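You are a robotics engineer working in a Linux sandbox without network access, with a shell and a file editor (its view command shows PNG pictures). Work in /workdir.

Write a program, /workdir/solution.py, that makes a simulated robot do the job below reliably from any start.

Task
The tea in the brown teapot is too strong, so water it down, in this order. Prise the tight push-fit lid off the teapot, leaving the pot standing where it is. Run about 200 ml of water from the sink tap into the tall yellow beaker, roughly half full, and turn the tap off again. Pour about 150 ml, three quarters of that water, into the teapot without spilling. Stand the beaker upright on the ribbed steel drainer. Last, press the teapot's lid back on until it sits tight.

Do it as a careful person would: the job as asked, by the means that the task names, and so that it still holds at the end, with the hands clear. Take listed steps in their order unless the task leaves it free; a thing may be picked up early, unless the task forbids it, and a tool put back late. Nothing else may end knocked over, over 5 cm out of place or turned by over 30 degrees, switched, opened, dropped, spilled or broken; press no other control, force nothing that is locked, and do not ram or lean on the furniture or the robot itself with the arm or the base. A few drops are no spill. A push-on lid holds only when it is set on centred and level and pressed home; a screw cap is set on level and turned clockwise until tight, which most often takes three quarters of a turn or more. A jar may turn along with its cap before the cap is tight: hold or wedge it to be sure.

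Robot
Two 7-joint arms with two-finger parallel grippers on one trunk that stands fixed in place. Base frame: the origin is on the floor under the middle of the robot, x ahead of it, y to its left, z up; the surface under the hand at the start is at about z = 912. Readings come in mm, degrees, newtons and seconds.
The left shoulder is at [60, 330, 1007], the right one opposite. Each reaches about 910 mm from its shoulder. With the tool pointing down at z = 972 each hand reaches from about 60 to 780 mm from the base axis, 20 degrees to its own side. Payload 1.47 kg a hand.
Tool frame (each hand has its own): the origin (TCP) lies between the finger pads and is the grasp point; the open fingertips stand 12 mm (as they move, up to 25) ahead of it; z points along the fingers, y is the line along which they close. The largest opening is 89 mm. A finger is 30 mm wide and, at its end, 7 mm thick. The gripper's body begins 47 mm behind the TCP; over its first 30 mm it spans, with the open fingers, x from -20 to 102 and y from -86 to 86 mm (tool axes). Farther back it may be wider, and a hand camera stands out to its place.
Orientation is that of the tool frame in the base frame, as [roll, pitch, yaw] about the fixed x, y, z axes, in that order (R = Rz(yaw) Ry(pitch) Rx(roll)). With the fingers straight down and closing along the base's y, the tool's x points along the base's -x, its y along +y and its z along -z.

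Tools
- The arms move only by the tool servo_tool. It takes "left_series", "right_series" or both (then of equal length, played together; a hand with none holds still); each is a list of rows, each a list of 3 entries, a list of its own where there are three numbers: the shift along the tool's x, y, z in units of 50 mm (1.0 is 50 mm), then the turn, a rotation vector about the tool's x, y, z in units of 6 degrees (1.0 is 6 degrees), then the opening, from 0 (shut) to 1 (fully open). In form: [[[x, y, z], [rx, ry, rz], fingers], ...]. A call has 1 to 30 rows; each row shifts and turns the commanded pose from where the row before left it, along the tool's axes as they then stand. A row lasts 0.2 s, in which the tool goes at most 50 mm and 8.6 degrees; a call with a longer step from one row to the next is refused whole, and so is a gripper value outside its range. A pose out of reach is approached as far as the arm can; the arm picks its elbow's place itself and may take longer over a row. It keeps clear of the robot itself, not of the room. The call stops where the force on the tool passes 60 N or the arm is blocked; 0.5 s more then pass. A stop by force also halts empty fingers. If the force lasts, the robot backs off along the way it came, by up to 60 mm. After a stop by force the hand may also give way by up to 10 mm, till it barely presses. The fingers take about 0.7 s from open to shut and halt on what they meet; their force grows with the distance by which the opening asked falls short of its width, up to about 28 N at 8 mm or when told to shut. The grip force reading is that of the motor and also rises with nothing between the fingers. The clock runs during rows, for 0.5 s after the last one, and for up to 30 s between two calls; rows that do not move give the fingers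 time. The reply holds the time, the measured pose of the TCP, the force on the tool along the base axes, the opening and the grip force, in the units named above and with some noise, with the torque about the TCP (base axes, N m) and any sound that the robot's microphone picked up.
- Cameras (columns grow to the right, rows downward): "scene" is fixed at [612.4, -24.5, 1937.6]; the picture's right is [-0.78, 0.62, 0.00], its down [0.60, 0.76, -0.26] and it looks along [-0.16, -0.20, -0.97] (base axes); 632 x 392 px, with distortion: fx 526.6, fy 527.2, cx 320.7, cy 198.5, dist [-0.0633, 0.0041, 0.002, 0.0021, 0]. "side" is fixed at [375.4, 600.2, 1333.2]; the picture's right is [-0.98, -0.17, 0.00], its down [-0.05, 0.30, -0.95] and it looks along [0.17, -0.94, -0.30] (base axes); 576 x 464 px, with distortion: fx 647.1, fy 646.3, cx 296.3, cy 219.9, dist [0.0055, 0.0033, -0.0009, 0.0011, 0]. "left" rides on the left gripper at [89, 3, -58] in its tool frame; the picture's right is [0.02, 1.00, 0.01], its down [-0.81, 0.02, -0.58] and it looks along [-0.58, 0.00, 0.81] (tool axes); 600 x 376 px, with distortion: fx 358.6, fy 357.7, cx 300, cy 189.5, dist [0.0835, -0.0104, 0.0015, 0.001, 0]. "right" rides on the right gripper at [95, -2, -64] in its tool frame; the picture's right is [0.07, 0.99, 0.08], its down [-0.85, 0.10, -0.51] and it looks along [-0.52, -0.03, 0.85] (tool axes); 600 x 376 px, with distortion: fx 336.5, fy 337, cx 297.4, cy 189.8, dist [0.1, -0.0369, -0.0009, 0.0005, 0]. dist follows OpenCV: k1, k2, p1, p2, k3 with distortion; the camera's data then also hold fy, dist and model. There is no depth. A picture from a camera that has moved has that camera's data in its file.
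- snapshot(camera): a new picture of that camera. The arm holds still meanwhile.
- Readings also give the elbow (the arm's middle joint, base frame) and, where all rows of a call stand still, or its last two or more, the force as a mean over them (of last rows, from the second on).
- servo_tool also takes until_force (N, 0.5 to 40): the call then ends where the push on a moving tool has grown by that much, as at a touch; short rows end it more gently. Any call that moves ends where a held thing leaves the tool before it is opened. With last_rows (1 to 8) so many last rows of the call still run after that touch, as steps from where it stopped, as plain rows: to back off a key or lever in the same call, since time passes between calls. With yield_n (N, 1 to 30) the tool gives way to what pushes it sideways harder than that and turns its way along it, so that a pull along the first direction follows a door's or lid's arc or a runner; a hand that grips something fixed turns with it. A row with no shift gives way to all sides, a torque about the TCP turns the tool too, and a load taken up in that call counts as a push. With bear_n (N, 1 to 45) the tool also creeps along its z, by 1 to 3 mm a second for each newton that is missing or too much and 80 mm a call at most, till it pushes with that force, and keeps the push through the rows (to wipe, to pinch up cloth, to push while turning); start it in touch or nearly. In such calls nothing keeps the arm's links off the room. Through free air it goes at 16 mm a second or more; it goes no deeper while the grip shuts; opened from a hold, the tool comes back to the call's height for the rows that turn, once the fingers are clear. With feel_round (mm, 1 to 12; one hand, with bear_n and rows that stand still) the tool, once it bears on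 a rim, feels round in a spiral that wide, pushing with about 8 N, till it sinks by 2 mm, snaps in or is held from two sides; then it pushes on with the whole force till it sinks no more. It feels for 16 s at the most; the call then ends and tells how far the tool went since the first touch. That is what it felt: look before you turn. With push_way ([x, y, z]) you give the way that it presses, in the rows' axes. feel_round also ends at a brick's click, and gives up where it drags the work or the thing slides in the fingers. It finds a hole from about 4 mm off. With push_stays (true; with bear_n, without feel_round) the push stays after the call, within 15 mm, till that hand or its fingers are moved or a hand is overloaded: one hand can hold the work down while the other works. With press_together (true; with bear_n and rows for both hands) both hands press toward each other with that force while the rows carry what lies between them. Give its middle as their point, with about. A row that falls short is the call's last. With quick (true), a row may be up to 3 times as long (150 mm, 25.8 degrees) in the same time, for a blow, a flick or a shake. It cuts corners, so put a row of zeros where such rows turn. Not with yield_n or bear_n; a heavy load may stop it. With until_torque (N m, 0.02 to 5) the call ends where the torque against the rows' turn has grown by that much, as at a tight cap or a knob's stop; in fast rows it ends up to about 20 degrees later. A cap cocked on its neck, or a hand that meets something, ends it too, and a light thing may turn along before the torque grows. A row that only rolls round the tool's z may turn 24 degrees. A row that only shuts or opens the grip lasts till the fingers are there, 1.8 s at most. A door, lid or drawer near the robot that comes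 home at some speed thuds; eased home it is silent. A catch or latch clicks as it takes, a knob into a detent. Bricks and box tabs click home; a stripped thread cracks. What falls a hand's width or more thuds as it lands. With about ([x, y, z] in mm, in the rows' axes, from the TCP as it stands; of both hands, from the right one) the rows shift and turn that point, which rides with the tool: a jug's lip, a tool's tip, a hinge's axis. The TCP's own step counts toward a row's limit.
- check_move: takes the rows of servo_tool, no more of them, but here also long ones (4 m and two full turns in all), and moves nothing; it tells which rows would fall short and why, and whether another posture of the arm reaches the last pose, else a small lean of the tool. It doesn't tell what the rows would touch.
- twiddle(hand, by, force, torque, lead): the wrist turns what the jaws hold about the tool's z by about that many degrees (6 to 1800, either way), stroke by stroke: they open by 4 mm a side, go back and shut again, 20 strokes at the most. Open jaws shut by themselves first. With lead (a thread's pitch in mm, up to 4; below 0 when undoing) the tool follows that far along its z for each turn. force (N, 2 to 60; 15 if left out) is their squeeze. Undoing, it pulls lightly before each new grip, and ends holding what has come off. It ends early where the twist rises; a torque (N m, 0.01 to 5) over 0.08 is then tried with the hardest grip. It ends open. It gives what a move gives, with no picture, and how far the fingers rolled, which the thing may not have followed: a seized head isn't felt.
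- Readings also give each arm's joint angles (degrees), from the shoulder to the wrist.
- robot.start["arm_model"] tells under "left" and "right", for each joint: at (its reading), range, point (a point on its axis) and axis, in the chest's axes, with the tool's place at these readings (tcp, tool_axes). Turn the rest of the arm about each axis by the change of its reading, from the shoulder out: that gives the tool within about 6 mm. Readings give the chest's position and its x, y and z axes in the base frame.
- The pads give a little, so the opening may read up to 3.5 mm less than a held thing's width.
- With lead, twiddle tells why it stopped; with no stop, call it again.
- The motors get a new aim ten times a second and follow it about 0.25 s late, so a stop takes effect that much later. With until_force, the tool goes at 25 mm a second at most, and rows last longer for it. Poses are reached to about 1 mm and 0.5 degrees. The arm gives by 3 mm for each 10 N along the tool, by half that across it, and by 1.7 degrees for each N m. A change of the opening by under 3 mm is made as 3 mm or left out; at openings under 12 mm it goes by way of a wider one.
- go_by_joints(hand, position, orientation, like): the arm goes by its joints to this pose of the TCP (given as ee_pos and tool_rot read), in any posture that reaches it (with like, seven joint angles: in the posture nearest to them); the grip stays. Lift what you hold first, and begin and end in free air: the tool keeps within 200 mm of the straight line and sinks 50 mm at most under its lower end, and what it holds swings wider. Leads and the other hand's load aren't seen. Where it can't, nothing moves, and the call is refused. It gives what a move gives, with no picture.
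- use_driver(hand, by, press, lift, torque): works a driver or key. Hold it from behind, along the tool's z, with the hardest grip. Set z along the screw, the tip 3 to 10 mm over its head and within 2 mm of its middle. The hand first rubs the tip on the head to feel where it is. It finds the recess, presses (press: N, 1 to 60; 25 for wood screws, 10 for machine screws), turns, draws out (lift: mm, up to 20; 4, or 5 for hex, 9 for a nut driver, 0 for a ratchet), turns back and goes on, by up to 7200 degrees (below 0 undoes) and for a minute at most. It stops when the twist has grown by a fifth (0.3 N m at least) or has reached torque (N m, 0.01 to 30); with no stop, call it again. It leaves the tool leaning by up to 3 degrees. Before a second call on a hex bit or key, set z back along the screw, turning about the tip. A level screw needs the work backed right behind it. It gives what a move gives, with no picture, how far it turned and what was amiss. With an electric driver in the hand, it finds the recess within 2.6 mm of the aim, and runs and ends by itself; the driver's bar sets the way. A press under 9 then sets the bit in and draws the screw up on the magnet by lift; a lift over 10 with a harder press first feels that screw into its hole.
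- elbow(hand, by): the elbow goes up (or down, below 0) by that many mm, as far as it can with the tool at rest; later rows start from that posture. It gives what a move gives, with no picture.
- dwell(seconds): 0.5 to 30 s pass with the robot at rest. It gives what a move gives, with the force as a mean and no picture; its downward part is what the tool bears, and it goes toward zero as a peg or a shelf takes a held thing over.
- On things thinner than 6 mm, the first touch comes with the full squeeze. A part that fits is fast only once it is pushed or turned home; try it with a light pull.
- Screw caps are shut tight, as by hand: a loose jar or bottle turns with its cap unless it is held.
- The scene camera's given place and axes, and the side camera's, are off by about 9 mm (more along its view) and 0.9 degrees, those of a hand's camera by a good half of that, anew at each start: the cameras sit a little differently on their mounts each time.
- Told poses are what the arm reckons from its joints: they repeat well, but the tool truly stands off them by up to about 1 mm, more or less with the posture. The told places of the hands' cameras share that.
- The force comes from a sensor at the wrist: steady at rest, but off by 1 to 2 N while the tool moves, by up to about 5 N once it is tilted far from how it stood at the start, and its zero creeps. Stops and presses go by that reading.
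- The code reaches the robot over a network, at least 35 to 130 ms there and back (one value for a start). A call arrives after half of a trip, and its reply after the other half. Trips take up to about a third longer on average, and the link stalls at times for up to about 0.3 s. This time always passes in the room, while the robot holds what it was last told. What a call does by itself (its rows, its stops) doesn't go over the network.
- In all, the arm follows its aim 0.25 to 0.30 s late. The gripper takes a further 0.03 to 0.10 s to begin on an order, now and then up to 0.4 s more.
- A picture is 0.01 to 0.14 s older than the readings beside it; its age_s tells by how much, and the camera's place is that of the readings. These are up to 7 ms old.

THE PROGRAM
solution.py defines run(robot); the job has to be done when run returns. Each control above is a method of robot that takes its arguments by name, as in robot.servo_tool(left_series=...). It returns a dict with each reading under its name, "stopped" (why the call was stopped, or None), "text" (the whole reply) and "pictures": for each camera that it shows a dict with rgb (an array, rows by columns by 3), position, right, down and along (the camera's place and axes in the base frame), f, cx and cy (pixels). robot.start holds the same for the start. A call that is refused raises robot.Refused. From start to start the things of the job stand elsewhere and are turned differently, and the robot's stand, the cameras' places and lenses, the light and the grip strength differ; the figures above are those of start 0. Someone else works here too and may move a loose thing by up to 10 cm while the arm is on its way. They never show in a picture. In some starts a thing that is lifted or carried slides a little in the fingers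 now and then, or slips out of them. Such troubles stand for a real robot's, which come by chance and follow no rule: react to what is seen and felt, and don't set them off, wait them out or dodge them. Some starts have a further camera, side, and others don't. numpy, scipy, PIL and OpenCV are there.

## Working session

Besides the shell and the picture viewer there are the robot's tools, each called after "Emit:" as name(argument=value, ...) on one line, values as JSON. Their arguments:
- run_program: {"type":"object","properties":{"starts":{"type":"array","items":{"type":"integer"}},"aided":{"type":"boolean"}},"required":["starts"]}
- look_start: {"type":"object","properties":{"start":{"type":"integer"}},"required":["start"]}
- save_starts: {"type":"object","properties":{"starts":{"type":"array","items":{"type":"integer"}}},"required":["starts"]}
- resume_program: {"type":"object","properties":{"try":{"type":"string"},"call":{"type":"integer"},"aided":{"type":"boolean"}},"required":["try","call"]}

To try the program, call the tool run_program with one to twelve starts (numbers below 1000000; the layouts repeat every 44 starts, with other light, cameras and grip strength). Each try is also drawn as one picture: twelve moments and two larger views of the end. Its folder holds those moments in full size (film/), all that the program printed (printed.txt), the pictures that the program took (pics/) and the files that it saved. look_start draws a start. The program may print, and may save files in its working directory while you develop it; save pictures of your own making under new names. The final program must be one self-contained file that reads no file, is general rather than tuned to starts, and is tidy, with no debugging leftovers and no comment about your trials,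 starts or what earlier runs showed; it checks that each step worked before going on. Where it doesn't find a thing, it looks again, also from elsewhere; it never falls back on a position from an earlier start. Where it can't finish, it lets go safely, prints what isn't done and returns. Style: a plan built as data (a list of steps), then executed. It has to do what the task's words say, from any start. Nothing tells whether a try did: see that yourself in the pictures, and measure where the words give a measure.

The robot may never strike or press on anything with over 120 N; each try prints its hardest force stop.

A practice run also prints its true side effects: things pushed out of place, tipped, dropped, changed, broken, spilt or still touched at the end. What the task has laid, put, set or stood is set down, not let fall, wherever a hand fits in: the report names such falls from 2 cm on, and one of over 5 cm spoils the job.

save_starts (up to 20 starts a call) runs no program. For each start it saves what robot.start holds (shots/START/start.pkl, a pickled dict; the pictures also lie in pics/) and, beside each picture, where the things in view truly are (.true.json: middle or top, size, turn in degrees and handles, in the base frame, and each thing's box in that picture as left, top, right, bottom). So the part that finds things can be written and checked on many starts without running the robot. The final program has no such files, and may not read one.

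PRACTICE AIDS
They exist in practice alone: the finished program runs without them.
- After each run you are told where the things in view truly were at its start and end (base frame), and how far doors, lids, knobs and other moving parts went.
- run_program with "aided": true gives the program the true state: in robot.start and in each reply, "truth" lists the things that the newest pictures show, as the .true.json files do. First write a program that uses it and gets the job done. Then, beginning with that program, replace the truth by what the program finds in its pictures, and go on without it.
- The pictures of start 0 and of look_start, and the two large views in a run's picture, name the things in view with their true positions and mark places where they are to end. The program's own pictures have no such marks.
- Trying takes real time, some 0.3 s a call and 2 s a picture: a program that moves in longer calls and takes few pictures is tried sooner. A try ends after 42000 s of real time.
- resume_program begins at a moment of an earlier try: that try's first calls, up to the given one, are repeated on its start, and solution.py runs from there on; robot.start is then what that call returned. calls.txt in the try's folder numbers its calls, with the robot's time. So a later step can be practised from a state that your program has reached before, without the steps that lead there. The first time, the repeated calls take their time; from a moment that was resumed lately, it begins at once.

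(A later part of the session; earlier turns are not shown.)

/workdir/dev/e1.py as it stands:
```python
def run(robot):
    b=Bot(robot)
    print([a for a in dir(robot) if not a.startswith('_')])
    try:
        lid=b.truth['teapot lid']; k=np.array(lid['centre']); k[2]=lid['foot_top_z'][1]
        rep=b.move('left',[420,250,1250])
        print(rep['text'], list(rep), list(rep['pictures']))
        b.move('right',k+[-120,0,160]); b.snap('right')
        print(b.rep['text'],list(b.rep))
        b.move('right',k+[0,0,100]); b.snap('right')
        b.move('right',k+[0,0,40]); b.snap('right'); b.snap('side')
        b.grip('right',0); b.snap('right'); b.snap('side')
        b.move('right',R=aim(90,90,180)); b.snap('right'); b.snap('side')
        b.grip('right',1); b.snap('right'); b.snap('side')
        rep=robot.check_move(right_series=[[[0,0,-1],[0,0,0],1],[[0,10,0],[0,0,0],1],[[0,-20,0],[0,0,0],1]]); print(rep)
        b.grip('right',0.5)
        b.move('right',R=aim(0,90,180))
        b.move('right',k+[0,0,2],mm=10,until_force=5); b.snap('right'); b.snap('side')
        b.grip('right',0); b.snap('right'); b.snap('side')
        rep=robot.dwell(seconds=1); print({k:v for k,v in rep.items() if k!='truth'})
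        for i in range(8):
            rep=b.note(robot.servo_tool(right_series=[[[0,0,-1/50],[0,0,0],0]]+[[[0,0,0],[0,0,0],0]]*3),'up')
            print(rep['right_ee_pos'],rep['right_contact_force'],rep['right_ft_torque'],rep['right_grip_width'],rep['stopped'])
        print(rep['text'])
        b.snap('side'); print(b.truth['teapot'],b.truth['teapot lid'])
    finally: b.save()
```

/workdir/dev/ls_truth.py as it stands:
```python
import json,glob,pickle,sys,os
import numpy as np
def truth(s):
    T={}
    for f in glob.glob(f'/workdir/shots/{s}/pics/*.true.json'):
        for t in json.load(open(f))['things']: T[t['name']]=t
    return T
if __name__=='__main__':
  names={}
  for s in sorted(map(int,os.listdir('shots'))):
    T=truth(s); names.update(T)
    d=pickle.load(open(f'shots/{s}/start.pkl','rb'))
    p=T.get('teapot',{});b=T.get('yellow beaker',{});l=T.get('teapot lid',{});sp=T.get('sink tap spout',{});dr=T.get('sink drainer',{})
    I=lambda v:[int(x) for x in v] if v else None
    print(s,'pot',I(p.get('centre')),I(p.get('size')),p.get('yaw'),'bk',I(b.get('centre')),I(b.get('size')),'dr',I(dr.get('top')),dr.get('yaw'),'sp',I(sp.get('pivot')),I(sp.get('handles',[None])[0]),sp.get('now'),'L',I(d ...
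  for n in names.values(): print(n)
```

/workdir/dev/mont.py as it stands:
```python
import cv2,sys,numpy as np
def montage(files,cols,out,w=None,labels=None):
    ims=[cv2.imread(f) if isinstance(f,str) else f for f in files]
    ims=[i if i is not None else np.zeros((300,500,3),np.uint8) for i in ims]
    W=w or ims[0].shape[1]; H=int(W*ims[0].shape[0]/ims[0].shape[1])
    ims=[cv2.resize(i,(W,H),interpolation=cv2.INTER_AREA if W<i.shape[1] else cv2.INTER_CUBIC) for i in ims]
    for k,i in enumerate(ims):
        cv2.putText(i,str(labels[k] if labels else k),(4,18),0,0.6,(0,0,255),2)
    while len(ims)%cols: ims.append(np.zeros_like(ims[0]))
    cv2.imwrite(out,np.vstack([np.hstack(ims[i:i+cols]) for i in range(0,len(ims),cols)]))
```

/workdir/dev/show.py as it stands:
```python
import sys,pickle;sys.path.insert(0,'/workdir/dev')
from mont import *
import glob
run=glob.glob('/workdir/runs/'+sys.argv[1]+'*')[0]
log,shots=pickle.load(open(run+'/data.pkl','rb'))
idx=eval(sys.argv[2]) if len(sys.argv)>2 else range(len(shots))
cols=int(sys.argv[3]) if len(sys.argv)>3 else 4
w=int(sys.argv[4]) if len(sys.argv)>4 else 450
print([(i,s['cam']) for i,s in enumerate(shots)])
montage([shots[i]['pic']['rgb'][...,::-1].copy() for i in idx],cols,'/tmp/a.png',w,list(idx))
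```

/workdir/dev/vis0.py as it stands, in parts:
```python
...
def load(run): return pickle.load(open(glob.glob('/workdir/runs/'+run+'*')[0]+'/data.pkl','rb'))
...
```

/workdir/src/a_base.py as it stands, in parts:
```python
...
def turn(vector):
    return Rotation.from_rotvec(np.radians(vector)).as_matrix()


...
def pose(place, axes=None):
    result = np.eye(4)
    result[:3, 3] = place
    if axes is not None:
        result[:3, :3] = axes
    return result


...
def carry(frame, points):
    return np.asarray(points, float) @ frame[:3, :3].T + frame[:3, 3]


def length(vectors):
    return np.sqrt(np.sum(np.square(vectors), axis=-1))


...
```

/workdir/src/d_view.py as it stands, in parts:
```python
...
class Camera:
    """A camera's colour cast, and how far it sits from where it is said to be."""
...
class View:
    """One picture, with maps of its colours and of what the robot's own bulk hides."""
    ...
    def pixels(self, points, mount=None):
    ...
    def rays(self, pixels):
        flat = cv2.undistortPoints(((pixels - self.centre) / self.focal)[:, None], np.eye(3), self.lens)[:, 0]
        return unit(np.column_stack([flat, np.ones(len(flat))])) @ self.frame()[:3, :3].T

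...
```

```bash
cd /workdir && python dev/ls_truth.py | cut -c1-230 | head -44; python dev/show.py 014 "range(0,24)" 4 450
```

```text
0 pot [615, -184, 973] [254, 149, 122] -90.0 bk [404, -196, 974] [74, 70, 125] dr [567, -274, 912] -97.0 sp [790, -112, 1006] [697, 42, 1124] -52.0 L [459, 56, 1240] R [260, -186, 1313] True
1 pot [617, -188, 964] [254, 149, 122] -6.0 bk [606, -53, 966] [74, 70, 125] dr None None sp None None None L [312, 71, 1232] R [313, -236, 1267] True
2 pot [583, -207, 970] [254, 149, 122] -5.0 bk [495, -44, 971] [74, 70, 125] dr None None sp [792, -44, 1003] [694, 107, 1121] -52.0 L [313, 65, 1237] R [320, -226, 1289] True
3 pot [527, -192, 960] [254, 149, 122] 7.0 bk [547, -27, 962] [74, 70, 125] dr [619, -139, 899] -83.0 sp [798, 70, 993] [672, 198, 1112] -52.0 L [315, 59, 1227] R [284, -146, 1310] True
4 pot [577, -98, 970] [254, 149, 122] 13.0 bk [455, 54, 971] [74, 70, 125] dr None None sp [826, 89, 1003] [706, 223, 1121] -52.0 L [360, 152, 1237] R [288, -138, 1278] True
5 pot [553, -66, 968] [254, 149, 122] 87.0 bk [743, 22, 969] [74, 70, 125] dr [687, -154, 907] -83.0 sp None None None L [361, 148, 1235] R [281, -152, 1312] True
6 pot [511, -134, 974] [254, 149, 122] 3.0 bk [711, 32, 975] [74, 70, 125] dr [626, -121, 913] -86.0 sp None None None L [312, 72, 1284] R [325, -217, 1241] True
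7 pot [677, -203, 974] [254, 149, 122] -179.0 bk [582, -26, 975] [74, 70, 125] dr [629, -204, 913] -90.0 sp [831, -17, 1007] [720, 125, 1125] -52.0 L [389, 44, 1292] R [315, -231, 1266] True
8 pot [598, -81, 960] [254, 149, 122] -95.0 bk [392, -8, 961] [74, 70, 125] dr [583, -151, 899] -85.0 sp [768, 53, 993] [646, 185, 1111] -52.0 L [383, 82, 1227] R [358, -156, 1255] True
9 pot [689, -138, 964] [254, 149, 122] 7.0 bk [471, -55, 965] [74, 70, 125] dr [648, -160, 902] -91.0 sp [854, 24, 997] [746, 168, 1115] -52.0 L [377, 103, 1231] R [284, -147, 1288] True
10 pot [579, -227, 964] [254, 149, 122] 177.0 bk [418, -70, 965] [74, 70, 125] dr [559, -209, 902] -89.0 sp [758, -18, 997] [645, 122, 1115] -52.0 L [390, 29, 1284] R [299, -253, 1262] True
11 pot [572, -236, 975] [254, 149, 122] -168.0 bk [580, -54, 977] [74, 70, 125] dr [588, -214, 914] -89.0 sp [787, -23, 1009] [674, 117, 1127] -52.0 L [387, 59, 1242] R [239, -214, 1325] True
12 pot [510, -140, 974] [254, 149, 122] 122.0 bk [731, -36, 975] [74, 70, 125] dr [598, -198, 913] -91.0 sp None None None L [309, 84, 1277] R [330, -210, 1241] True
13 pot [574, -180, 960] [254, 149, 122] -10.0 bk [634, -24, 961] [74, 70, 125] dr None None sp [824, 7, 993] [720, 154, 1111] -52.0 L [387, 53, 1290] R [307, -242, 1253] True
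14 pot [616, -237, 966] [254, 149, 122] -6.0 bk [470, -53, 968] [74, 70, 125] dr [583, -241, 905] -96.0 sp None None None L [315, 53, 1258] R [256, -191, 1320] True
15 pot [678, -269, 973] [254, 149, 122] -179.0 bk [523, -59, 974] [74, 70, 125] dr None None sp None None None L [314, 60, 1240] R [314, -234, 1239] True
16 pot [558, -240, 966] [254, 149, 122] -6.0 bk [725, -96, 968] [74, 70, 125] dr None None sp None None None L [314, 61, 1233] R [293, -258, 1266] True
17 pot [675, -220, 962] [254, 149, 122] 75.0 bk [468, -91, 963] [74, 70, 125] dr [606, -279, 901] -96.0 sp [827, -113, 995] [732, 39, 1113] -52.0 L [461, 25, 1229] R [255, -193, 1329] True
18 pot [620, -116, 961] [254, 149, 122] 5.0 bk [409, -68, 962] [74, 70, 125] dr [576, -142, 900] -91.0 sp [782, 41, 994] [674, 185, 1112] -52.0 L [311, 78, 1275] R [354, -166, 1268] True
19 pot [568, -136, 969] [254, 149, 122] -79.0 bk [406, -132, 970] [74, 70, 125] dr None None sp [775, 36, 1002] [659, 173, 1120] -52.0 L [313, 69, 1266] R [267, -176, 1312] True
20 pot [735, -213, 974] [254, 149, 122] 172.0 bk [466, -81, 974] [74, 70, 125] dr [584, -252, 912] -96.0 sp None None None L [313, 65, 1241] R [321, -223, 1269] True
21 pot [658, -169, 965] [254, 149, 122] 11.0 bk [449, -162, 966] [74, 70, 125] dr [626, -174, 904] -93.0 sp [837, 4, 998] [733, 151, 1116] -52.0 L [379, 98, 1232] R [338, -197, 1232] True
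22 pot [596, -147, 977] [254, 149, 122] -1.0 bk [513, 7, 978] [74, 70, 125] dr None None sp [802, 28, 1010] [694, 173, 1128] -52.0 L [367, 136, 1243] R [325, -218, 1287] True
23 pot [571, -213, 964] [254, 149, 122] 2.0 bk [555, -6, 965] [74, 70, 125] dr [554, -174, 903] -88.0 sp [750, 21, 997] [634, 159, 1115] -52.0 L [387, 59, 1231] R [279, -155, 1286] True
24 pot [517, -207, 970] [254, 149, 122] -1.0 bk [398, -63, 972] [74, 70, 125] dr None None sp [777, -32, 1004] [669, 112, 1122] -52.0 L [315, 57, 1238] R [329, -211, 1281] True
25 pot [611, -236, 960] [254, 149, 122] 179.0 bk [596, -67, 962] [74, 70, 125] dr None None sp None None None L [316, 52, 1228] R [303, -248, 1283] True
26 pot [403, -151, 977] [254, 149, 122] 102.0 bk [578, -220, 978] [74, 70, 125] dr [558, -226, 916] -91.0 sp [764, -43, 1010] [656, 101, 1128] -52.0 L [462, 19, 1244] R [303, -246, 1244] False
27 pot [666, -113, 974] [254, 149, 122] -2.0 bk [578, 60, 975] [74, 70, 125] dr [621, -107, 912] -86.0 sp None None None L [291, 132, 1315] R [337, -198, 1241] True
28 pot [498, -297, 971] [254, 149, 122] -5.0 bk [477, -70, 972] [74, 70, 125] dr [599, -264, 910] -95.0 sp [817, -95, 1004] [720, 56, 1122] -52.0 L [461, 39, 1238] R [270, -284, 1286] True
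29 pot [466, -63, 978] [254, 149, 122] 92.0 bk [644, -221, 979] [74, 70, 125] dr [625, -157, 917] -92.0 sp None None None L [316, 51, 1245] R [272, -169, 1318] True
30 pot [681, -139, 972] [254, 149, 122] -164.0 bk [510, 16, 974] [74, 70, 125] dr [655, -149, 911] -86.0 sp [844, 51, 1006] [725, 185, 1124] -52.0 L [374, 115, 1240] R [338, -196, 1272] True
31 pot [635, -232, 978] [254, 149, 122] -2.0 bk [525, -65, 979] [74, 70, 125] dr None None sp [833, -58, 1011] [726, 87, 1129] -52.0 L [388, 49, 1293] R [291, -261, 1279] True
32 pot [553, -243, 979] [254, 149, 122] -4.0 bk [467, -67, 980] [74, 70, 125] dr [601, -226, 918] -94.0 sp None None None L [314, 66, 1289] R [309, -239, 1291] True
33 pot [444, -188, 978] [254, 149, 122] -3.0 bk [544, -26, 979] [74, 70, 125] dr [581, -201, 917] -93.0 sp [791, -23, 1011] [686, 124, 1129] -52.0 L [314, 61, 1245] R [333, -205, 1245] True
34 pot [598, -207, 961] [254, 149, 122] 176.0 bk [398, -167, 963] [74, 70, 125] dr [582, -210, 900] -90.0 sp [784, -23, 995] [673, 119, 1113] -52.0 L [460, 41, 1229] R [287, -265, 1251] True
35 pot [614, -198, 961] [254, 149, 122] 6.0 bk [634, -51, 963] [74, 70, 125] dr [572, -221, 900] -93.0 sp [784, -45, 995] [682, 103, 1113] -52.0 L [461, 41, 1229] R [304, -245, 1250] True
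36 pot [510, -299, 976] [254, 149, 122] 174.0 bk [720, -270, 978] [74, 70, 125] dr [581, -266, 915] -96.0 sp None None None L [320, -9, 1268] R [280, -273, 1243] True
37 pot [517, -196, 974] [254, 149, 122] 155.0 bk [453, -8, 975] [74, 70, 125] dr None None sp [776, -31, 1007] [681, 122, 1125] -52.0 L [312, 72, 1276] R [266, -178, 1321] True
38 pot [455, -84, 978] [254, 149, 122] 144.0 bk [686, 22, 980] [74, 70, 125] dr [585, -157, 917] -88.0 sp [780, 38, 1011] [664, 175, 1129] -52.0 L [299, 115, 1281] R [330, -210, 1246] True
39 pot [612, -104, 975] [254, 149, 122] -77.0 bk [439, -42, 976] [74, 70, 125] dr [531, -205, 914] -95.0 sp [748, -35, 1008] [649, 116, 1126] -52.0 L [314, 59, 1242] R [348, -178, 1242] True
40 pot [655, -173, 964] [254, 149, 122] -2.0 bk [499, 7, 965] [74, 70, 125] dr [628, -180, 902] -92.0 sp None None None L [316, 49, 1256] R [347, -181, 1263] True
41 pot [666, -113, 971] [254, 149, 122] 1.0 bk [462, -125, 973] [74, 70, 125] dr [627, -198, 910] -89.0 sp [824, -6, 1005] [710, 133, 1123] -52.0 L [372, 120, 1238] R [309, -240, 1260] True
42 pot [674, -155, 966] [254, 149, 122] 5.0 bk [804, 24, 969] [74, 70, 125] dr None None sp None None None L [308, 87, 1256] R [346, -183, 1233] True
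43 pot [686, -156, 965] [254, 149, 122] -92.0 bk [527, -68, 966] [74, 70, 125] dr [617, -216, 904] -92.0 sp None None None L [314, 60, 1257] R [325, -216, 1232] True
[(0, 'right'), (1, 'left'), (2, 'scene'), (3, 'right'), (4, 'right'), (5, 'right'), (6, 'right'), (7, 'right'), (8, 'right'), (9, 'right'), (10, 'left'), (11, 'left'), (12, 'left'), (13, 'left'), (14, 'left'), (15, 'left'), (16, 'left'), (17, 'right'), (18, 'side'), (19, 'scene'), (20, 'right'), (21, 'right'), (22, 'side'), (23, 'right'), (24, 'scene'), (25, 'side')]
```

View /workdir/start0/pics/000_scene.png

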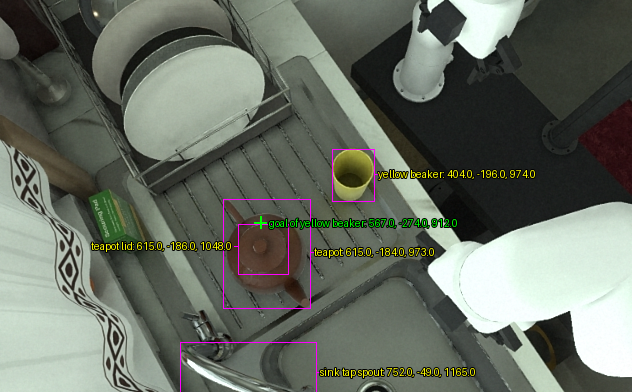

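View /tmp/a.png

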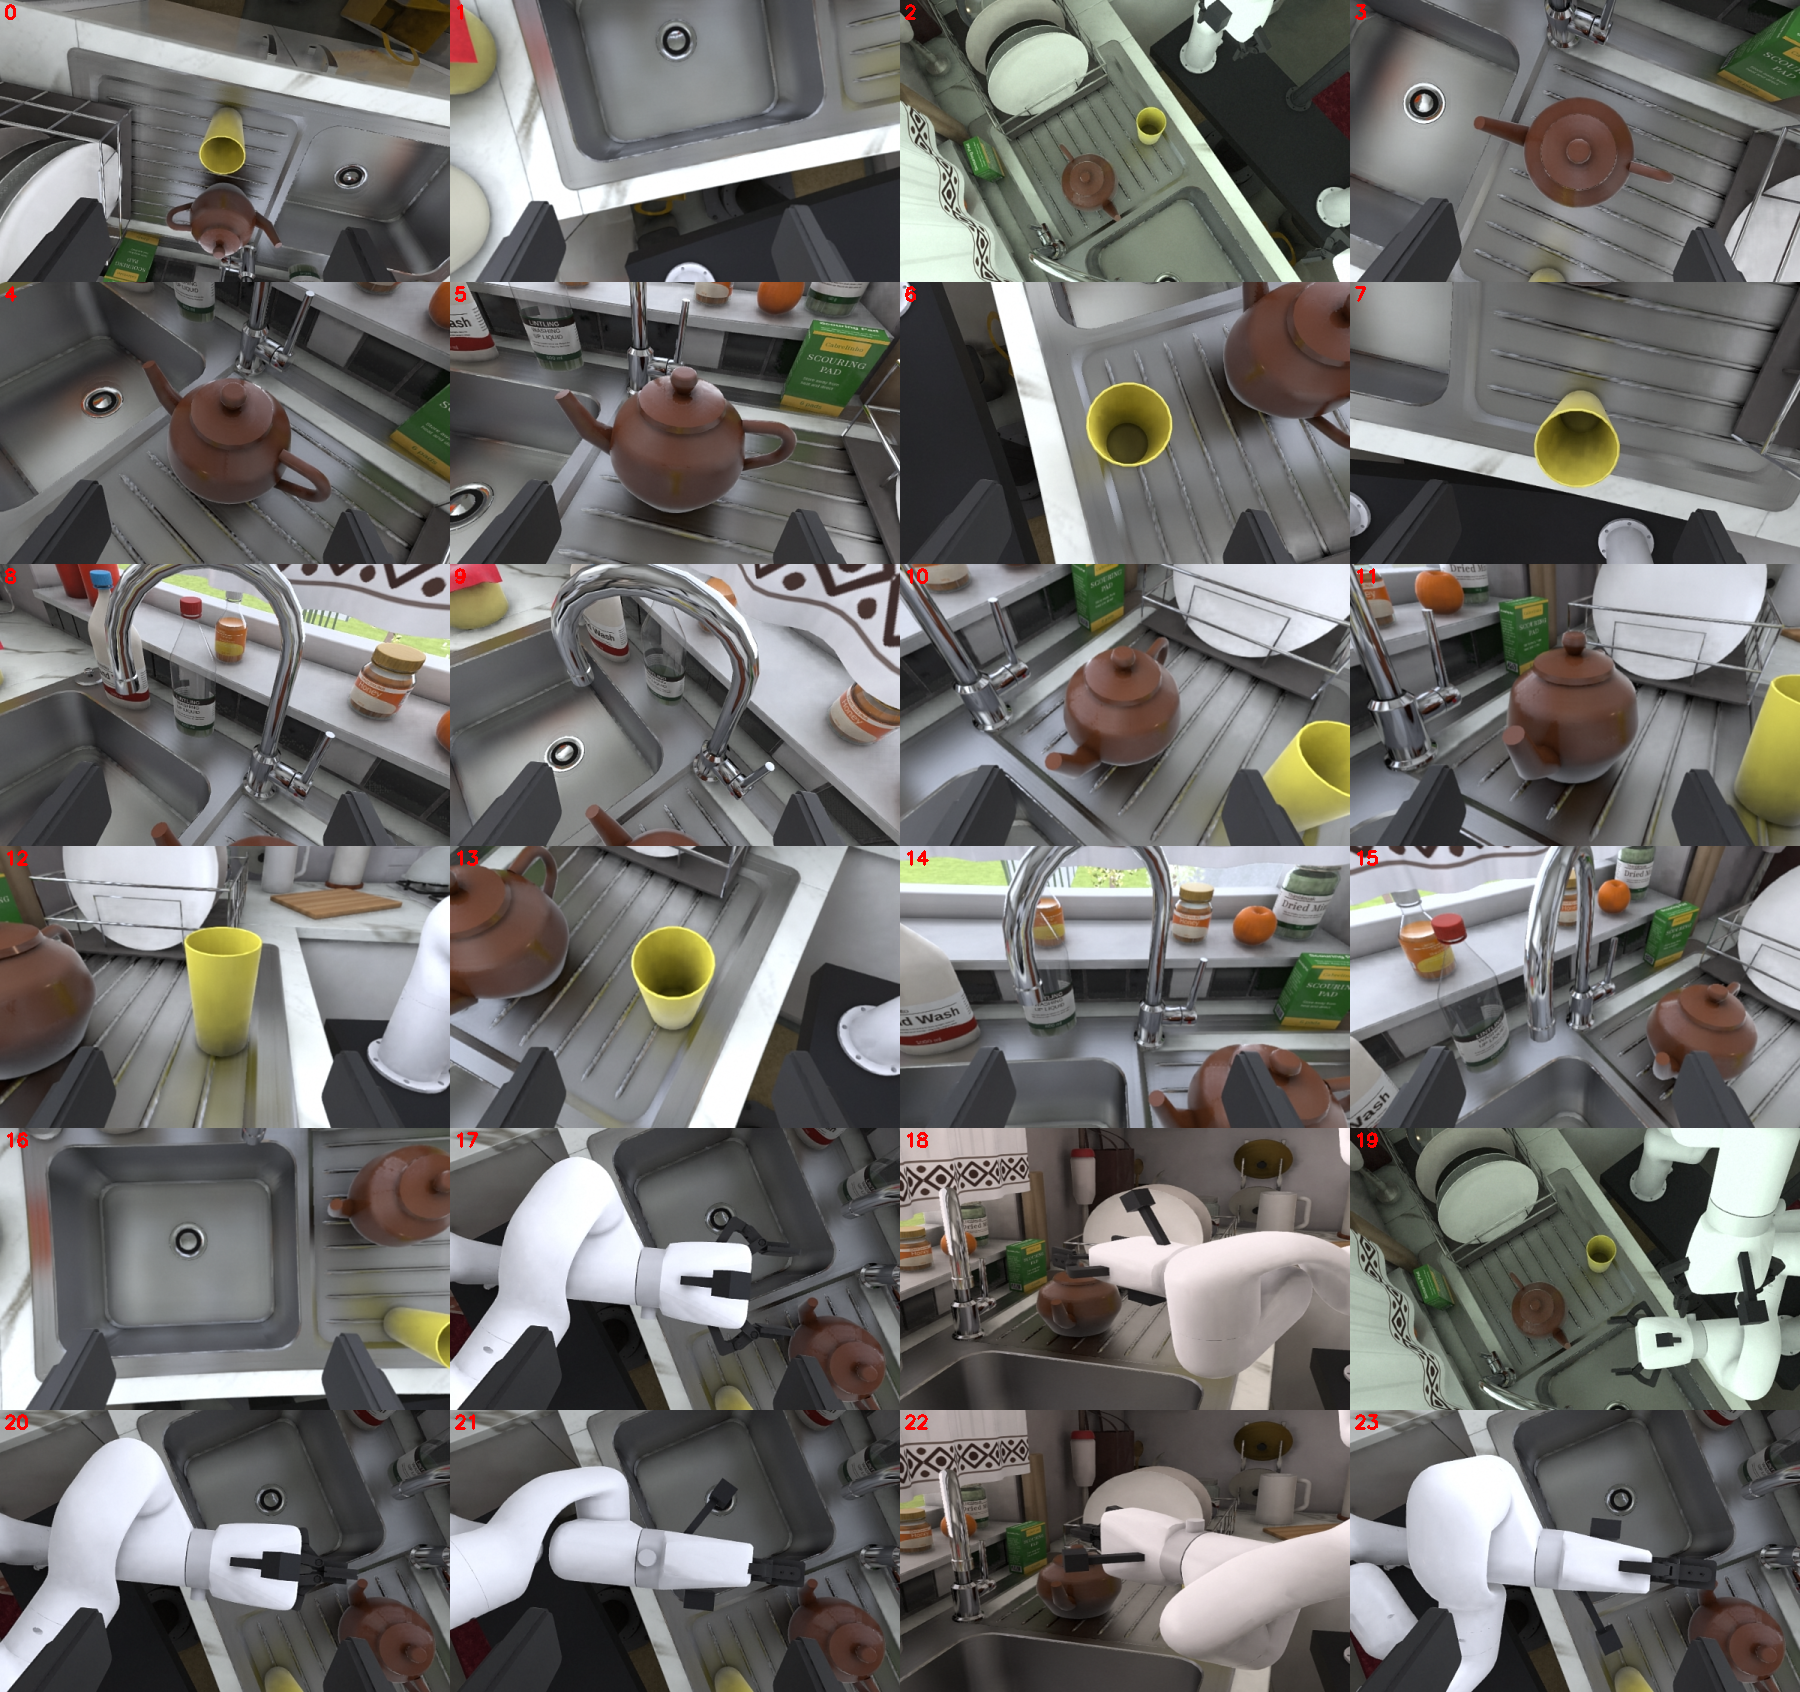

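```bash
cd /workdir && cat > dev/v0.py <<'EOF'
exec(open('/workdir/dev/vis0.py').read())
for f in 'a_base b_arm c_shapes d_view'.split(): exec(open(f'/workdir/src/{f}.py').read())
log,shots=load('014'); cal=pickle.load(open('/workdir/dev/cal0b.pkl','rb'))
st=pickle.load(open('/workdir/shots/0/start.pkl','rb'))
cams={h:Camera(h,st['pictures'][h]) for h in st['pictures']}
for h in HANDS: cams[h].mount=cal[h].copy()
V=[View(cams[s['cam']],s['pic']) for s in shots]
S=pose([790,-112,912],turn(UP*-7))
EOF
cat > /tmp/t2.py <<'EOF'
exec(open('/workdir/dev/v0.py').read())
ims=[]
X,Y=np.meshgrid(np.arange(150,-550,-1.),np.arange(600,-500,-1.),indexing='ij')
P=carry(S,np.stack([X,Y,0*X+2],-1))
V2=[View(cams[h],st['pictures'][h]) for h in HANDS]
for v in (V[16],V[0],V2[1],V2[0]):
    px=v.pixels(P).astype(np.float32); im=cv2.remap(v.picture['rgb'][...,::-1],px[...,0],px[...,1],cv2.INTER_LINEAR)
    for x in range(-500,101,100):
        cv2.putText(im,str(x),(0,150-x),0,.6,(0,255,255),2)
        for y in range(-400,600,100): cv2.drawMarker(im,(600-y,150-x),(0,255,0),0,8,1); cv2.putText(im,str(y),(600-y,16),0,.6,(0,255,255),2)
    ims.append(im)
montage(ims,2,'/tmp/a.png',900)
v=View(cams['scene'],st['pictures']['scene']); r=v.rays(np.array([[556,133.],[418,82]])); print(v.eye()+r*((740-v.eye()[2])/r[:,2:]))
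EOF
python /tmp/t2.py
```

```text
[[-143.6   -42.98  740.  ]
 [  33.86 -357.85  740.  ]]
```

View /tmp/a.png

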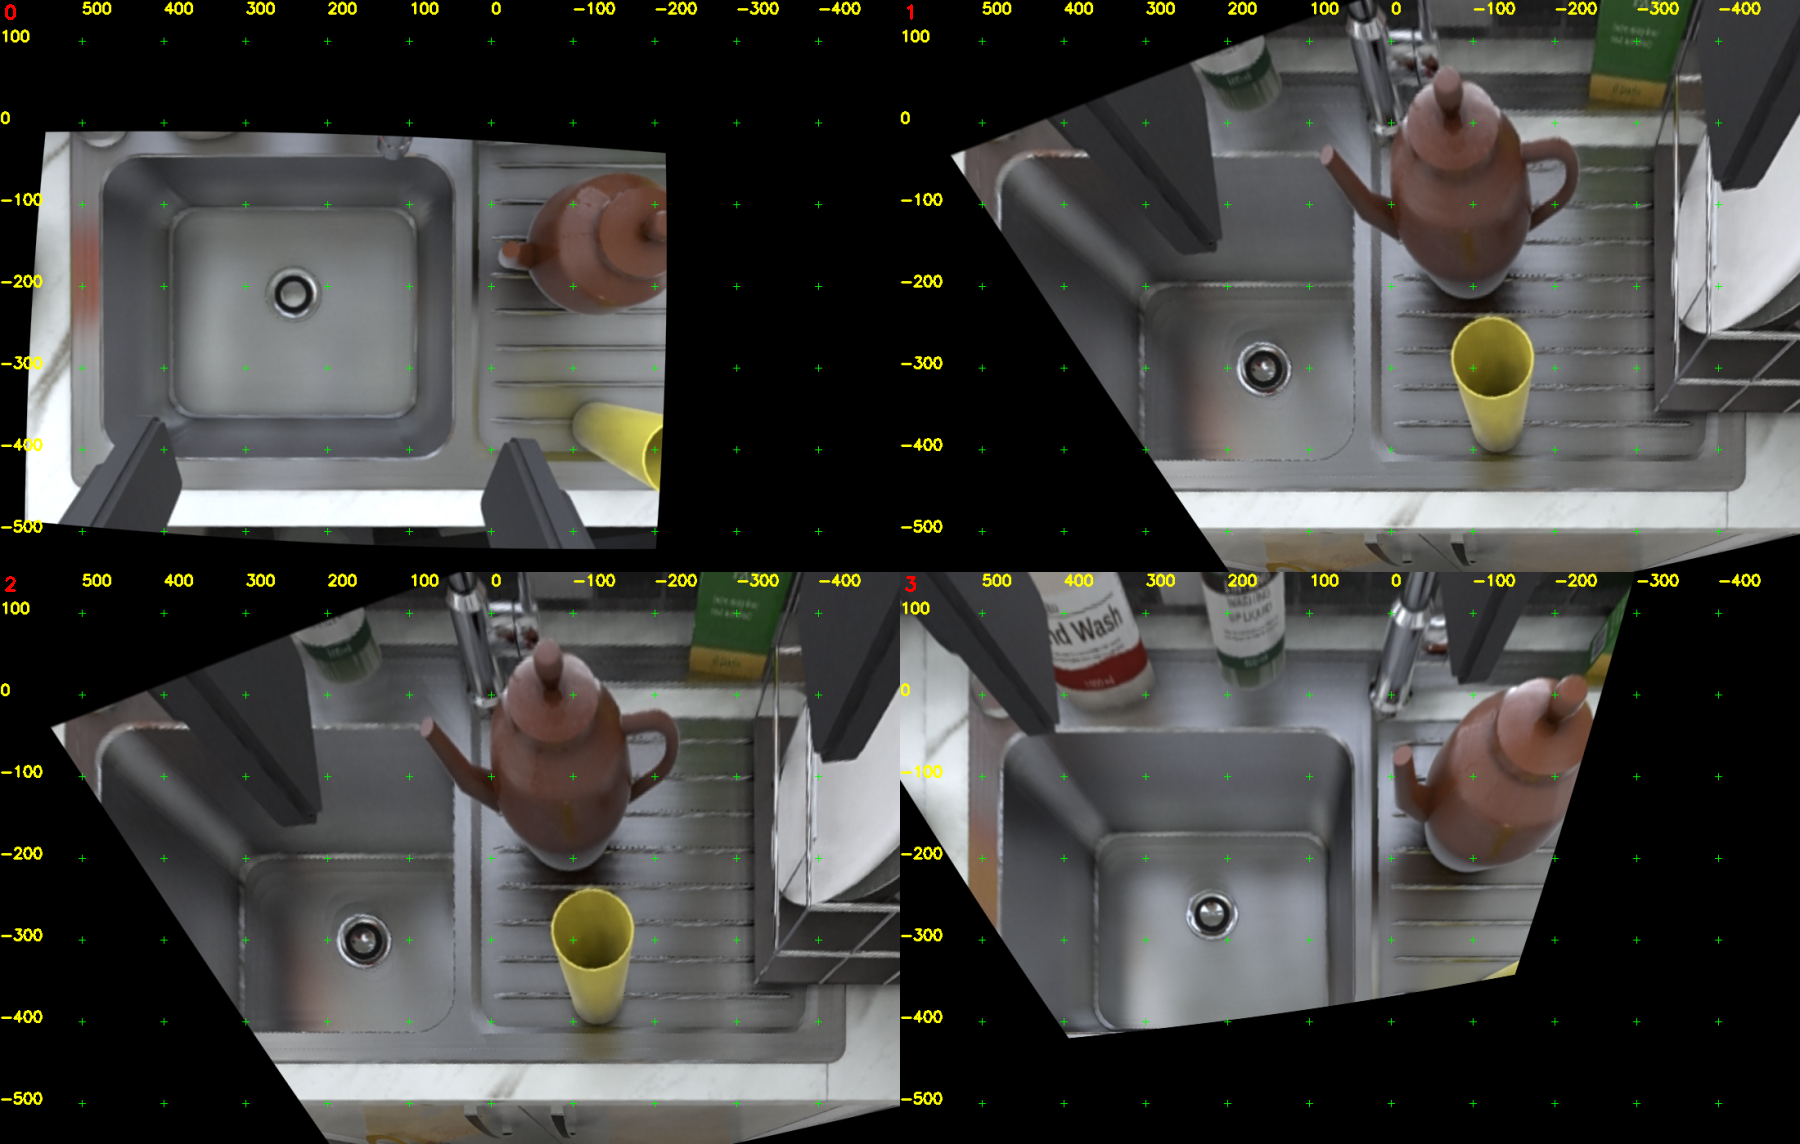

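```bash
cd /workdir && cat > /tmp/t3.py <<'EOF'
exec(open('/workdir/dev/v0.py').read())
sift=cv2.SIFT_create(contrastThreshold=.02,enable_precise_upscale=True); F={}
idx=[0,3,4,5,6,7,8,9,10,11,12,13,14,15,16]
for i in idx:
    k,d=sift.detectAndCompute(cv2.cvtColor(V[i].picture['rgb'],cv2.COLOR_RGB2GRAY),None); F[i]=(np.array([x.pt for x in k]),d)
def tri(vs,px):
    A=np.zeros((3,3));b=np.zeros(3)
    for v,p in zip(vs,px):
        r=v.rays(np.array([p],float))[0]; M=np.eye(3)-np.outer(r,r); A+=M; b+=M@v.eye()
    P=np.linalg.solve(A,b); return P,max(length(v.pixels(P)-p) for v,p in zip(vs,px))
pts=[]
for i in idx:
  for j in idx:
    if j>i:
      for a,b in cv2.BFMatcher().knnMatch(F[i][1],F[j][1],2):
        if a.distance<.75*b.distance and length(F[i][0][a.queryIdx]-F[j][0][a.trainIdx])>5:
            P,e=tri([V[i],V[j]],[F[i][0][a.queryIdx],F[j][0][a.trainIdx]])
            if e<.7: pts.append(carry(np.linalg.inv(S),P))
pts=np.array(pts); q=pts[pts[:,2]>200]; print(np.unique(q.round(-1),axis=0).astype(int).tolist())
Si=np.linalg.inv(S)
print('drain',[carry(Si,tri([V[16],V[j]],[np.array([188,1241-1128])*4/3,np.array(p)*4/3])[0]) for j,p in ((3,[1424-1350,103]),(9,[564-450,753-564]))])
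Pn=S@pose(0,turn(UP*128)); ims=[]
R,Z=np.meshgrid(np.arange(220,-60,-.5),np.arange(370,-10,-.5))
for v in (V[8],V[9],V[14]):
    px=v.pixels(carry(Pn,np.stack([R,0*R,Z],-1))).astype(np.float32); im=cv2.remap(v.picture['rgb'][...,::-1],px[...,0],px[...,1],cv2.INTER_LINEAR)
    for r in (0,90,180):
        for z in range(0,370,50): cv2.drawMarker(im,((220-r)*2,(370-z)*2),(0,255,0),0,10,1)
    for a in np.linspace(0,np.pi,30):
        for rr in (78.5,101.5): cv2.circle(im,(int((220-90+rr*np.cos(a))*2),int((370-235-rr*np.sin(a))*2)),2,(0,0,255),-1)
    ims.append(im)
montage(ims,3,'/tmp/a.png',450)
EOF
python /tmp/t3.py
```

```text
[[170, -260, 220]]
drain [array([-195.67,  261.09, -159.08]), array([-195.82,  260.72, -156.35])]
```

View /tmp/a.png

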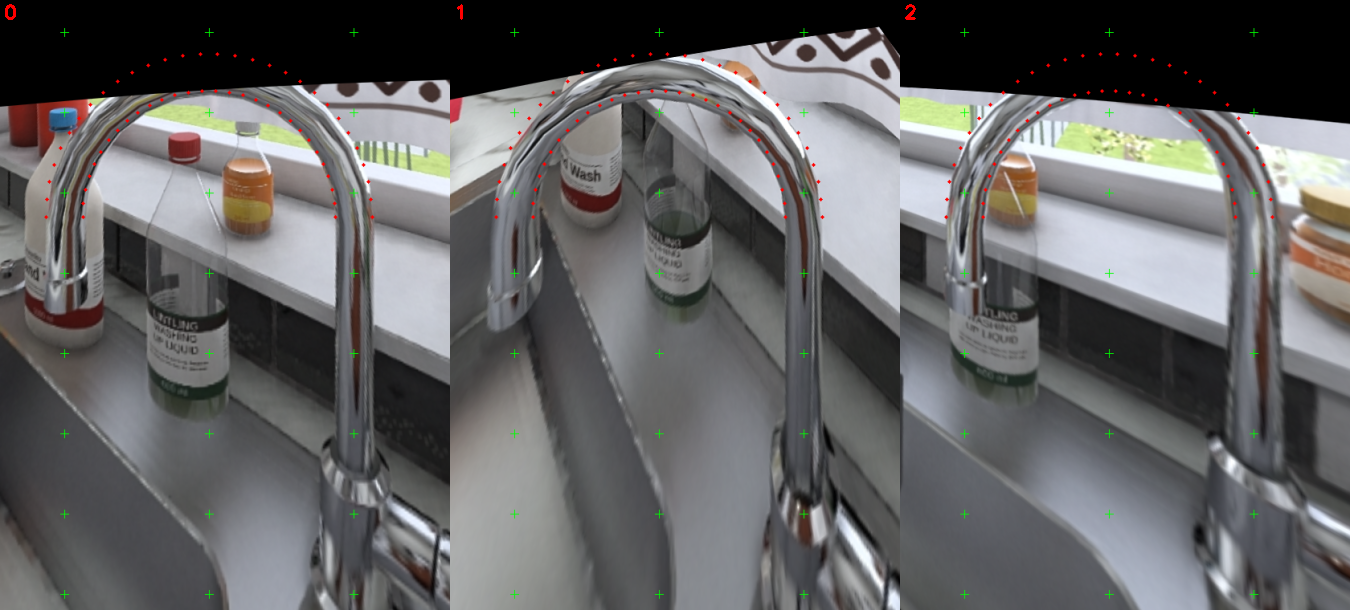

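```bash
cd /workdir && cat > /tmp/t4.py <<'EOF'
exec(open('/workdir/dev/v0.py').read())
Si=np.linalg.inv(S)
def line(v,p):
    r=Si[:3,:3]@v.rays(np.array([p],float))[0]; e=carry(Si,v.eye()); return [(e+r*(x-e[0])/r[0]).round().tolist() for x in (40,80,120)]
print(line(V[8],[400*4/3,(620-564)*4/3])); print(line(V[9],[(840-450)*4/3,(688-564)*4/3])); print(line(V[14],[(1200-900)*4/3,(884-846)*4/3])); print(line(View(cams['scene'],st['pictures']['scene']),[140,305]))
print(st['arm_model']['left']['range'], st['arm_model']['right']['range'])
l,s=load('013')
for tag,r in l: 
    if r.get('stopped') or r.get('heard'): print(tag[0],r.get('stopped'),r.get('heard'))
print([t for t in s[-1]['truth'] if 'beaker' in t['name']])
for tag,r in l:
    if tag[0]=='snap': print({k:v for k,v in r.items() if k!='truth'}); break
print({k:v for k,v in s[0]['pic'].items() if k!='rgb'})
print([(i,x['cam']) for i,x in enumerate(s)])
l2,s2=load('010'); l3,s3=load('009');l4,s4=load('008')
print([(i,x['cam']) for i,x in enumerate(s2)],[(i,x['cam']) for i,x in enumerate(s3)],[(i,x['cam']) for i,x in enumerate(s4)])
ims=[x['pic']['rgb'][...,::-1].copy() for x in s+s2 if x['cam']=='left']
montage(ims[:12],4,'/tmp/a.png',400)
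EOF
python /tmp/t4.py; cat dev/e6.py dev/e7.py dev/e8.py
```

```text
[[40.0, -76.0, 280.0], [80.0, -75.0, 269.0], [120.0, -73.0, 259.0]]
[[40.0, -58.0, 261.0], [80.0, -55.0, 226.0], [120.0, -51.0, 190.0]]
[[40.0, -54.0, 249.0], [80.0, -67.0, 238.0], [120.0, -80.0, 227.0]]
[[40.0, -135.0, 151.0], [80.0, -170.0, -3.0], [120.0, -205.0, -157.0]]
[[-175.0, 175.0], [-116.0, 118.0], [-175.0, 175.0], [-3.0, 181.0], [-175.0, 175.0], [-95.0, 178.0], [-175.0, 175.0]] [[-175.0, 175.0], [-116.0, 118.0], [-175.0, 175.0], [-3.0, 181.0], [-175.0, 175.0], [-95.0, 178.0], [-175.0, 175.0]]
move stopped in row 1 (right hand): the force on the tool changed by as much as was asked; the commanded pose now lies on the row's line, as far along as the tool got None
[{'name': 'yellow beaker', 'centre': [487.0, -223.0, 1046.0], 'size': [74.0, 70.0, 125.0], 'yaw': 158.0, 'tilt': 5, 'foot_top_z': [980.0, 1113.0]}]
{'stopped': None, 'text': 'taken', 'taken': ''}
{'position': array([ 666.8,  133.6, 1068.9]), 'right': array([-0.62, -0.78,  0.12]), 'down': array([-0.63,  0.4 , -0.66]), 'along': array([ 0.47, -0.48, -0.74]), 'f': 335.6, 'cx': 291.8, 'cy': 189.2, 'fy': 336.1, 'dist': array([ 0.09, -0.02,  0.  ,  0.  ,  0.  ]), 'model': 'radial', 'age_s': 0.028}
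[(0, 'left'), (1, 'left'), (2, 'side'), (3, 'left'), (4, 'side'), (5, 'left'), (6, 'side'), (7, 'left'), (8, 'side'), (9, 'left'), (10, 'side'), (11, 'left'), (12, 'side'), (13, 'left'), (14, 'side')]
[(0, 'left'), (1, 'left'), (2, 'side'), (3, 'scene'), (4, 'left'), (5, 'side'), (6, 'scene')] [(0, 'right'), (1, 'side'), (2, 'right'), (3, 'side'), (4, 'left'), (5, 'left'), (6, 'left'), (7, 'side'), (8, 'left'), (9, 'side'), (10, 'scene'), (11, 'right'), (12, 'right'), (13, 'side')] [(0, 'right'), (1, 'side'), (2, 'right'), (3, 'side'), (4, 'scene'), (5, 'right'), (6, 'side')]
def run(robot):
    b=Bot(robot); b.open['left']=0
    try:
        b.move('left',[692,109,975],mm=10); b.snap('left')
        b.grip('right',0)
        lv=b.truth['sink tap lever']; pv=np.array(lv['pivot']); ax=rv([0,0,-5])@[0,-1,0]
        G=b.T('right'); cur=[G]
        def turn(a):
            R=rv(ax*a); T=pose(pv-R@pv,R)@G
            rows=b.rows(cur[0],b.line(cur[0],T,10,5),0); cur[0]=T
            rep=b.note(robot.servo_tool(right_series=rows),'turn')
            print('turn',a,b.truth['sink tap lever']['now'],rep['t'],rep['right_contact_force'],rep.get('heard'))
        def weigh(s=1):
            rep=b.note(robot.dwell(seconds=s),'dwell')
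            print('  ',rep['t'],rep['left_mean force'],rep['left_ft_torque'],rep.get('heard'))
            return rep['left_mean force'][2]
        for i in range(3): w0=weigh(2)
        for i in range(3): weigh(.5)
        for a in range(2,30,2):
            turn(a); weigh(); w=weigh()
            if w<w0-.5: break
        b.snap('left'); b.snap('side'); b.snap('scene')
        for i in range(30):
            if weigh()<w0-1.7: break
        turn(-1)
        for i in range(3): weigh(2)
        b.snap('left'); b.snap('side'); b.snap('scene'); print(b.truth['yellow beaker'])
    finally: b.save()
def run(robot):
    b=Bot(robot); b.open['left']=0; b.open['right']=0
    try:
        G=b.T('right'); p=G[:3,3]; z=G[:3,2]
        b.grip('right',.4); b.move('right',p-z*45-[0,0,5],mm=20); b.grip('right',0); b.snap('right')
        for i in range(18):
            rep=b.note(robot.servo_tool(right_series=[[(G[:3,:3].T@[2.5/50,0,0]).tolist(),[0,0,0],0]]),'push')
            print(b.truth['sink tap lever']['now'],rep['right_ee_pos'],rep['right_contact_force'],rep['right_ft_torque'],rep.get('heard'))
            if rep['right_contact_force'][0]<-25: break
        b.snap('right'); b.snap('side')
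    finally: b.save()
def run(robot):
    b=Bot(robot); b.open['left']=0; b.open['right']=0
    try:
        G=b.T('right'); p=G[:3,3]; z=G[:3,2]
        b.move('right',p,op=.3); b.move('right',p-z*38,mm=20); b.move('right',op=0)
        b.move('right',p-z*38+[30,0,0],until_force=20)
        print(robot.dwell(seconds=2)['left_mean force']); b.snap('left')
        b.move('right',[680,-110,1130],aim(15,55)); b.move('right',[400,-200,1250],aim(15,90)); b.move('right',[300,-330,1250],aim(0,90))
        bk=b.truth['yellow beaker']; L=b.T('left'); top=np.array(bk['centre'])+[0,0,62.5]
        off=L[:3,:3].T@(top-L[:3,3]); print(off)
        b.move('left',[620,140,1000],mm=15); b.move('left',[560,100,1100],aim(-50,15),mm=15)
        R0=aim(-50,15); d=np.array([np.cos(np.radians(10)),np.sin(np.radians(10)),0]); ax=np.cross([0,0,1],d)
        lip=off+R0.T@d*36; M=np.array([584,-206,1031.])
        def P(a):
            R=rv(ax*a)@R0; w=M-d*np.interp(a,[0,50,90],[60,14,10])+[0,0,np.interp(a,[0,50,90],[80,35,20])]
            return pose(w-R@lip,R)
        b.move('left',P(0)[:3,3],R0,mm=15); cur=P(0); a0=0
        for a in (30,45,50,55,60,65,70,75,78,60,30,0):
            Ts=[P(x) for x in np.linspace(a0,a,6)[1:]]; a0=a
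            rep=b.note(robot.servo_tool(left_series=b.rows(cur,Ts,0)),'tilt'); cur=Ts[-1]
            if a in(50,60,65,75,78,0): b.snap('left'); b.snap('side')
            r2=b.note(robot.dwell(seconds=1.5),'dwell')
            print(a,rep['stopped'],rep.get('heard'),rep['left_contact_force'],r2['left_mean force'],r2['left_joint angles'],r2['left_ee_pos']-cur[:3,3],b.truth['yellow beaker']['tilt'])
    finally: b.save()
```

View /tmp/a.png

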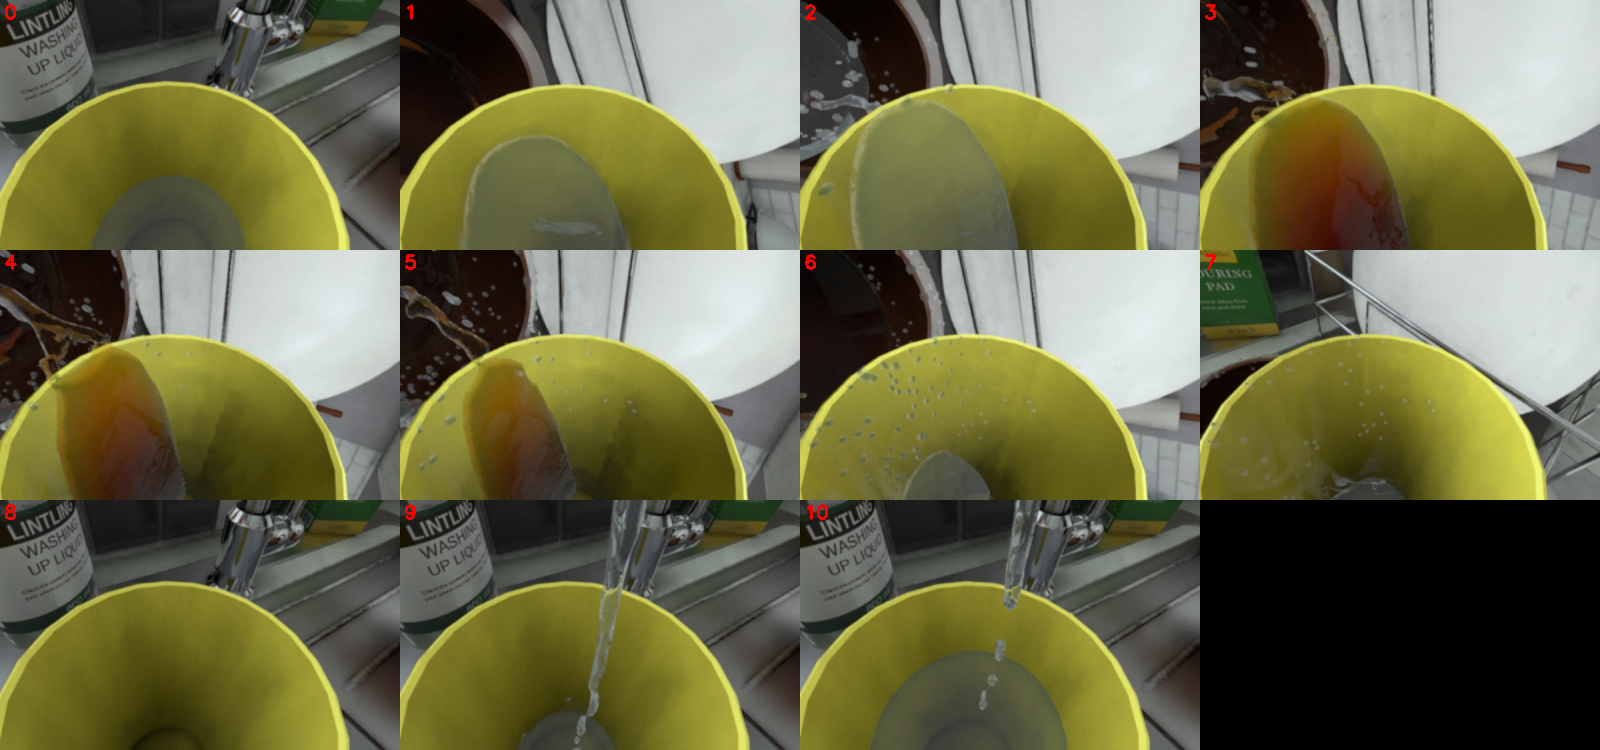

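```bash
cd /workdir && cat > /tmp/t5.py <<'EOF'
exec(open('/workdir/dev/v0.py').read())
import os
A={h:[] for h in HANDS};Q={h:[] for h in HANDS}
for s in sorted(map(int,os.listdir('shots'))):
    d=pickle.load(open(f'shots/{s}/start.pkl','rb'))
    for h in HANDS:
        T=pose(d[h+'_ee_pos'],Rot.from_euler('xyz',d[h+'_tool_rot'],degrees=True).as_matrix()); p=d['pictures'][h]
        c=carry(np.linalg.inv(T),p['position']); a=T[:3,:3].T@p['along']
        A[h].append([*c,np.degrees(np.arctan2(-a[0],a[2])),np.degrees(a[1]),p['f'],*p['rgb'].shape[:2],np.degrees(np.arctan(p['rgb'].shape[0]/2/p['f']))]); Q[h].append(d[h+'_joint angles']+d[h+'_tool_rot'])
for h in HANDS:
    a=np.array(A[h]); print(a.min(0),a.max(0),a.mean(0),a[2],sep='\n'); print(np.min(Q[h],0),np.max(Q[h],0))
l,s=load('010'); print(s[0]['TL'],[t for t in s[0]['truth'] if 'beaker' in t['name']])
for tag,r in l:
    if tag=='dwell': print(r['t'],r['left_mean force'][2],end='; ')
EOF
python /tmp/t5.py
```

```text
[ 80.9   -6.3  -64.3   26.01  -3.81 289.9  376.   600.    26.18]
[ 94.5    6.1  -57.66  36.02   3.96 382.4  376.   600.    32.96]
[ 88.26   0.22 -60.73  30.74  -0.18 335.61 376.   600.    29.37]
[ 82.1   -1.9  -57.8   32.61   3.96 335.6  376.   600.    29.26]
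[  21.   -18.9  -30.8   25.6  -10.   106.2 -147.8 -180.    -0.2 -180. ] [  74.3   30.1   21.7   87.1    2.6  125.8 -127.   180.     0.2  180. ]
[ 82.8   -6.   -66.    26.55  -3.92 292.   376.   600.    26.02]
[ 95.18   6.86 -58.59  35.98   3.62 385.1  376.   600.    32.77]
[ 88.96   0.43 -62.8   31.53  -0.35 329.83 376.   600.    29.78]
[ 94.3    0.85 -65.6   31.34  -2.49 343.7  376.   600.    28.68]
[  47.7  -44.7  -30.8   70.2  -19.5  109.4 -145.1 -180.    -0.2 -180. ] [  78.5  -15.1   -5.1  100.7   -1.8  130.  -132.6  180.     0.1  180. ]
[[  0.2   -0.64   0.74 691.8 ]
 [ -0.17  -0.76  -0.62 110.2 ]
 [  0.97   0.    -0.26 974.8 ]
 [  0.     0.     0.     1.  ]] [{'name': 'yellow beaker', 'centre': [692.0, 110.0, 957.0], 'size': [74.0, 70.0, 125.0], 'yaw': 167.0, 'tilt': 1, 'foot_top_z': [894.0, 1020.0]}]
153.1 1.37; 155.6 1.34; 158.2 1.34; 159.2 1.33; 160.3 1.29; 161.4 1.27; 163.8 1.27; 165.3 1.25; 167.7 1.16; 169.3 1.12; 171.8 1.01; 173.3 0.99; 175.7 0.85; 177.3 0.7; 179.0 0.56; 180.6 0.4; 182.2 0.27; 183.7 0.11; 185.3 -0.04; 186.8 -0.11; 188.4 -0.27; 190.0 -0.4; 193.6 -0.66; 196.1 -0.81; 198.7 -0.95; 
```

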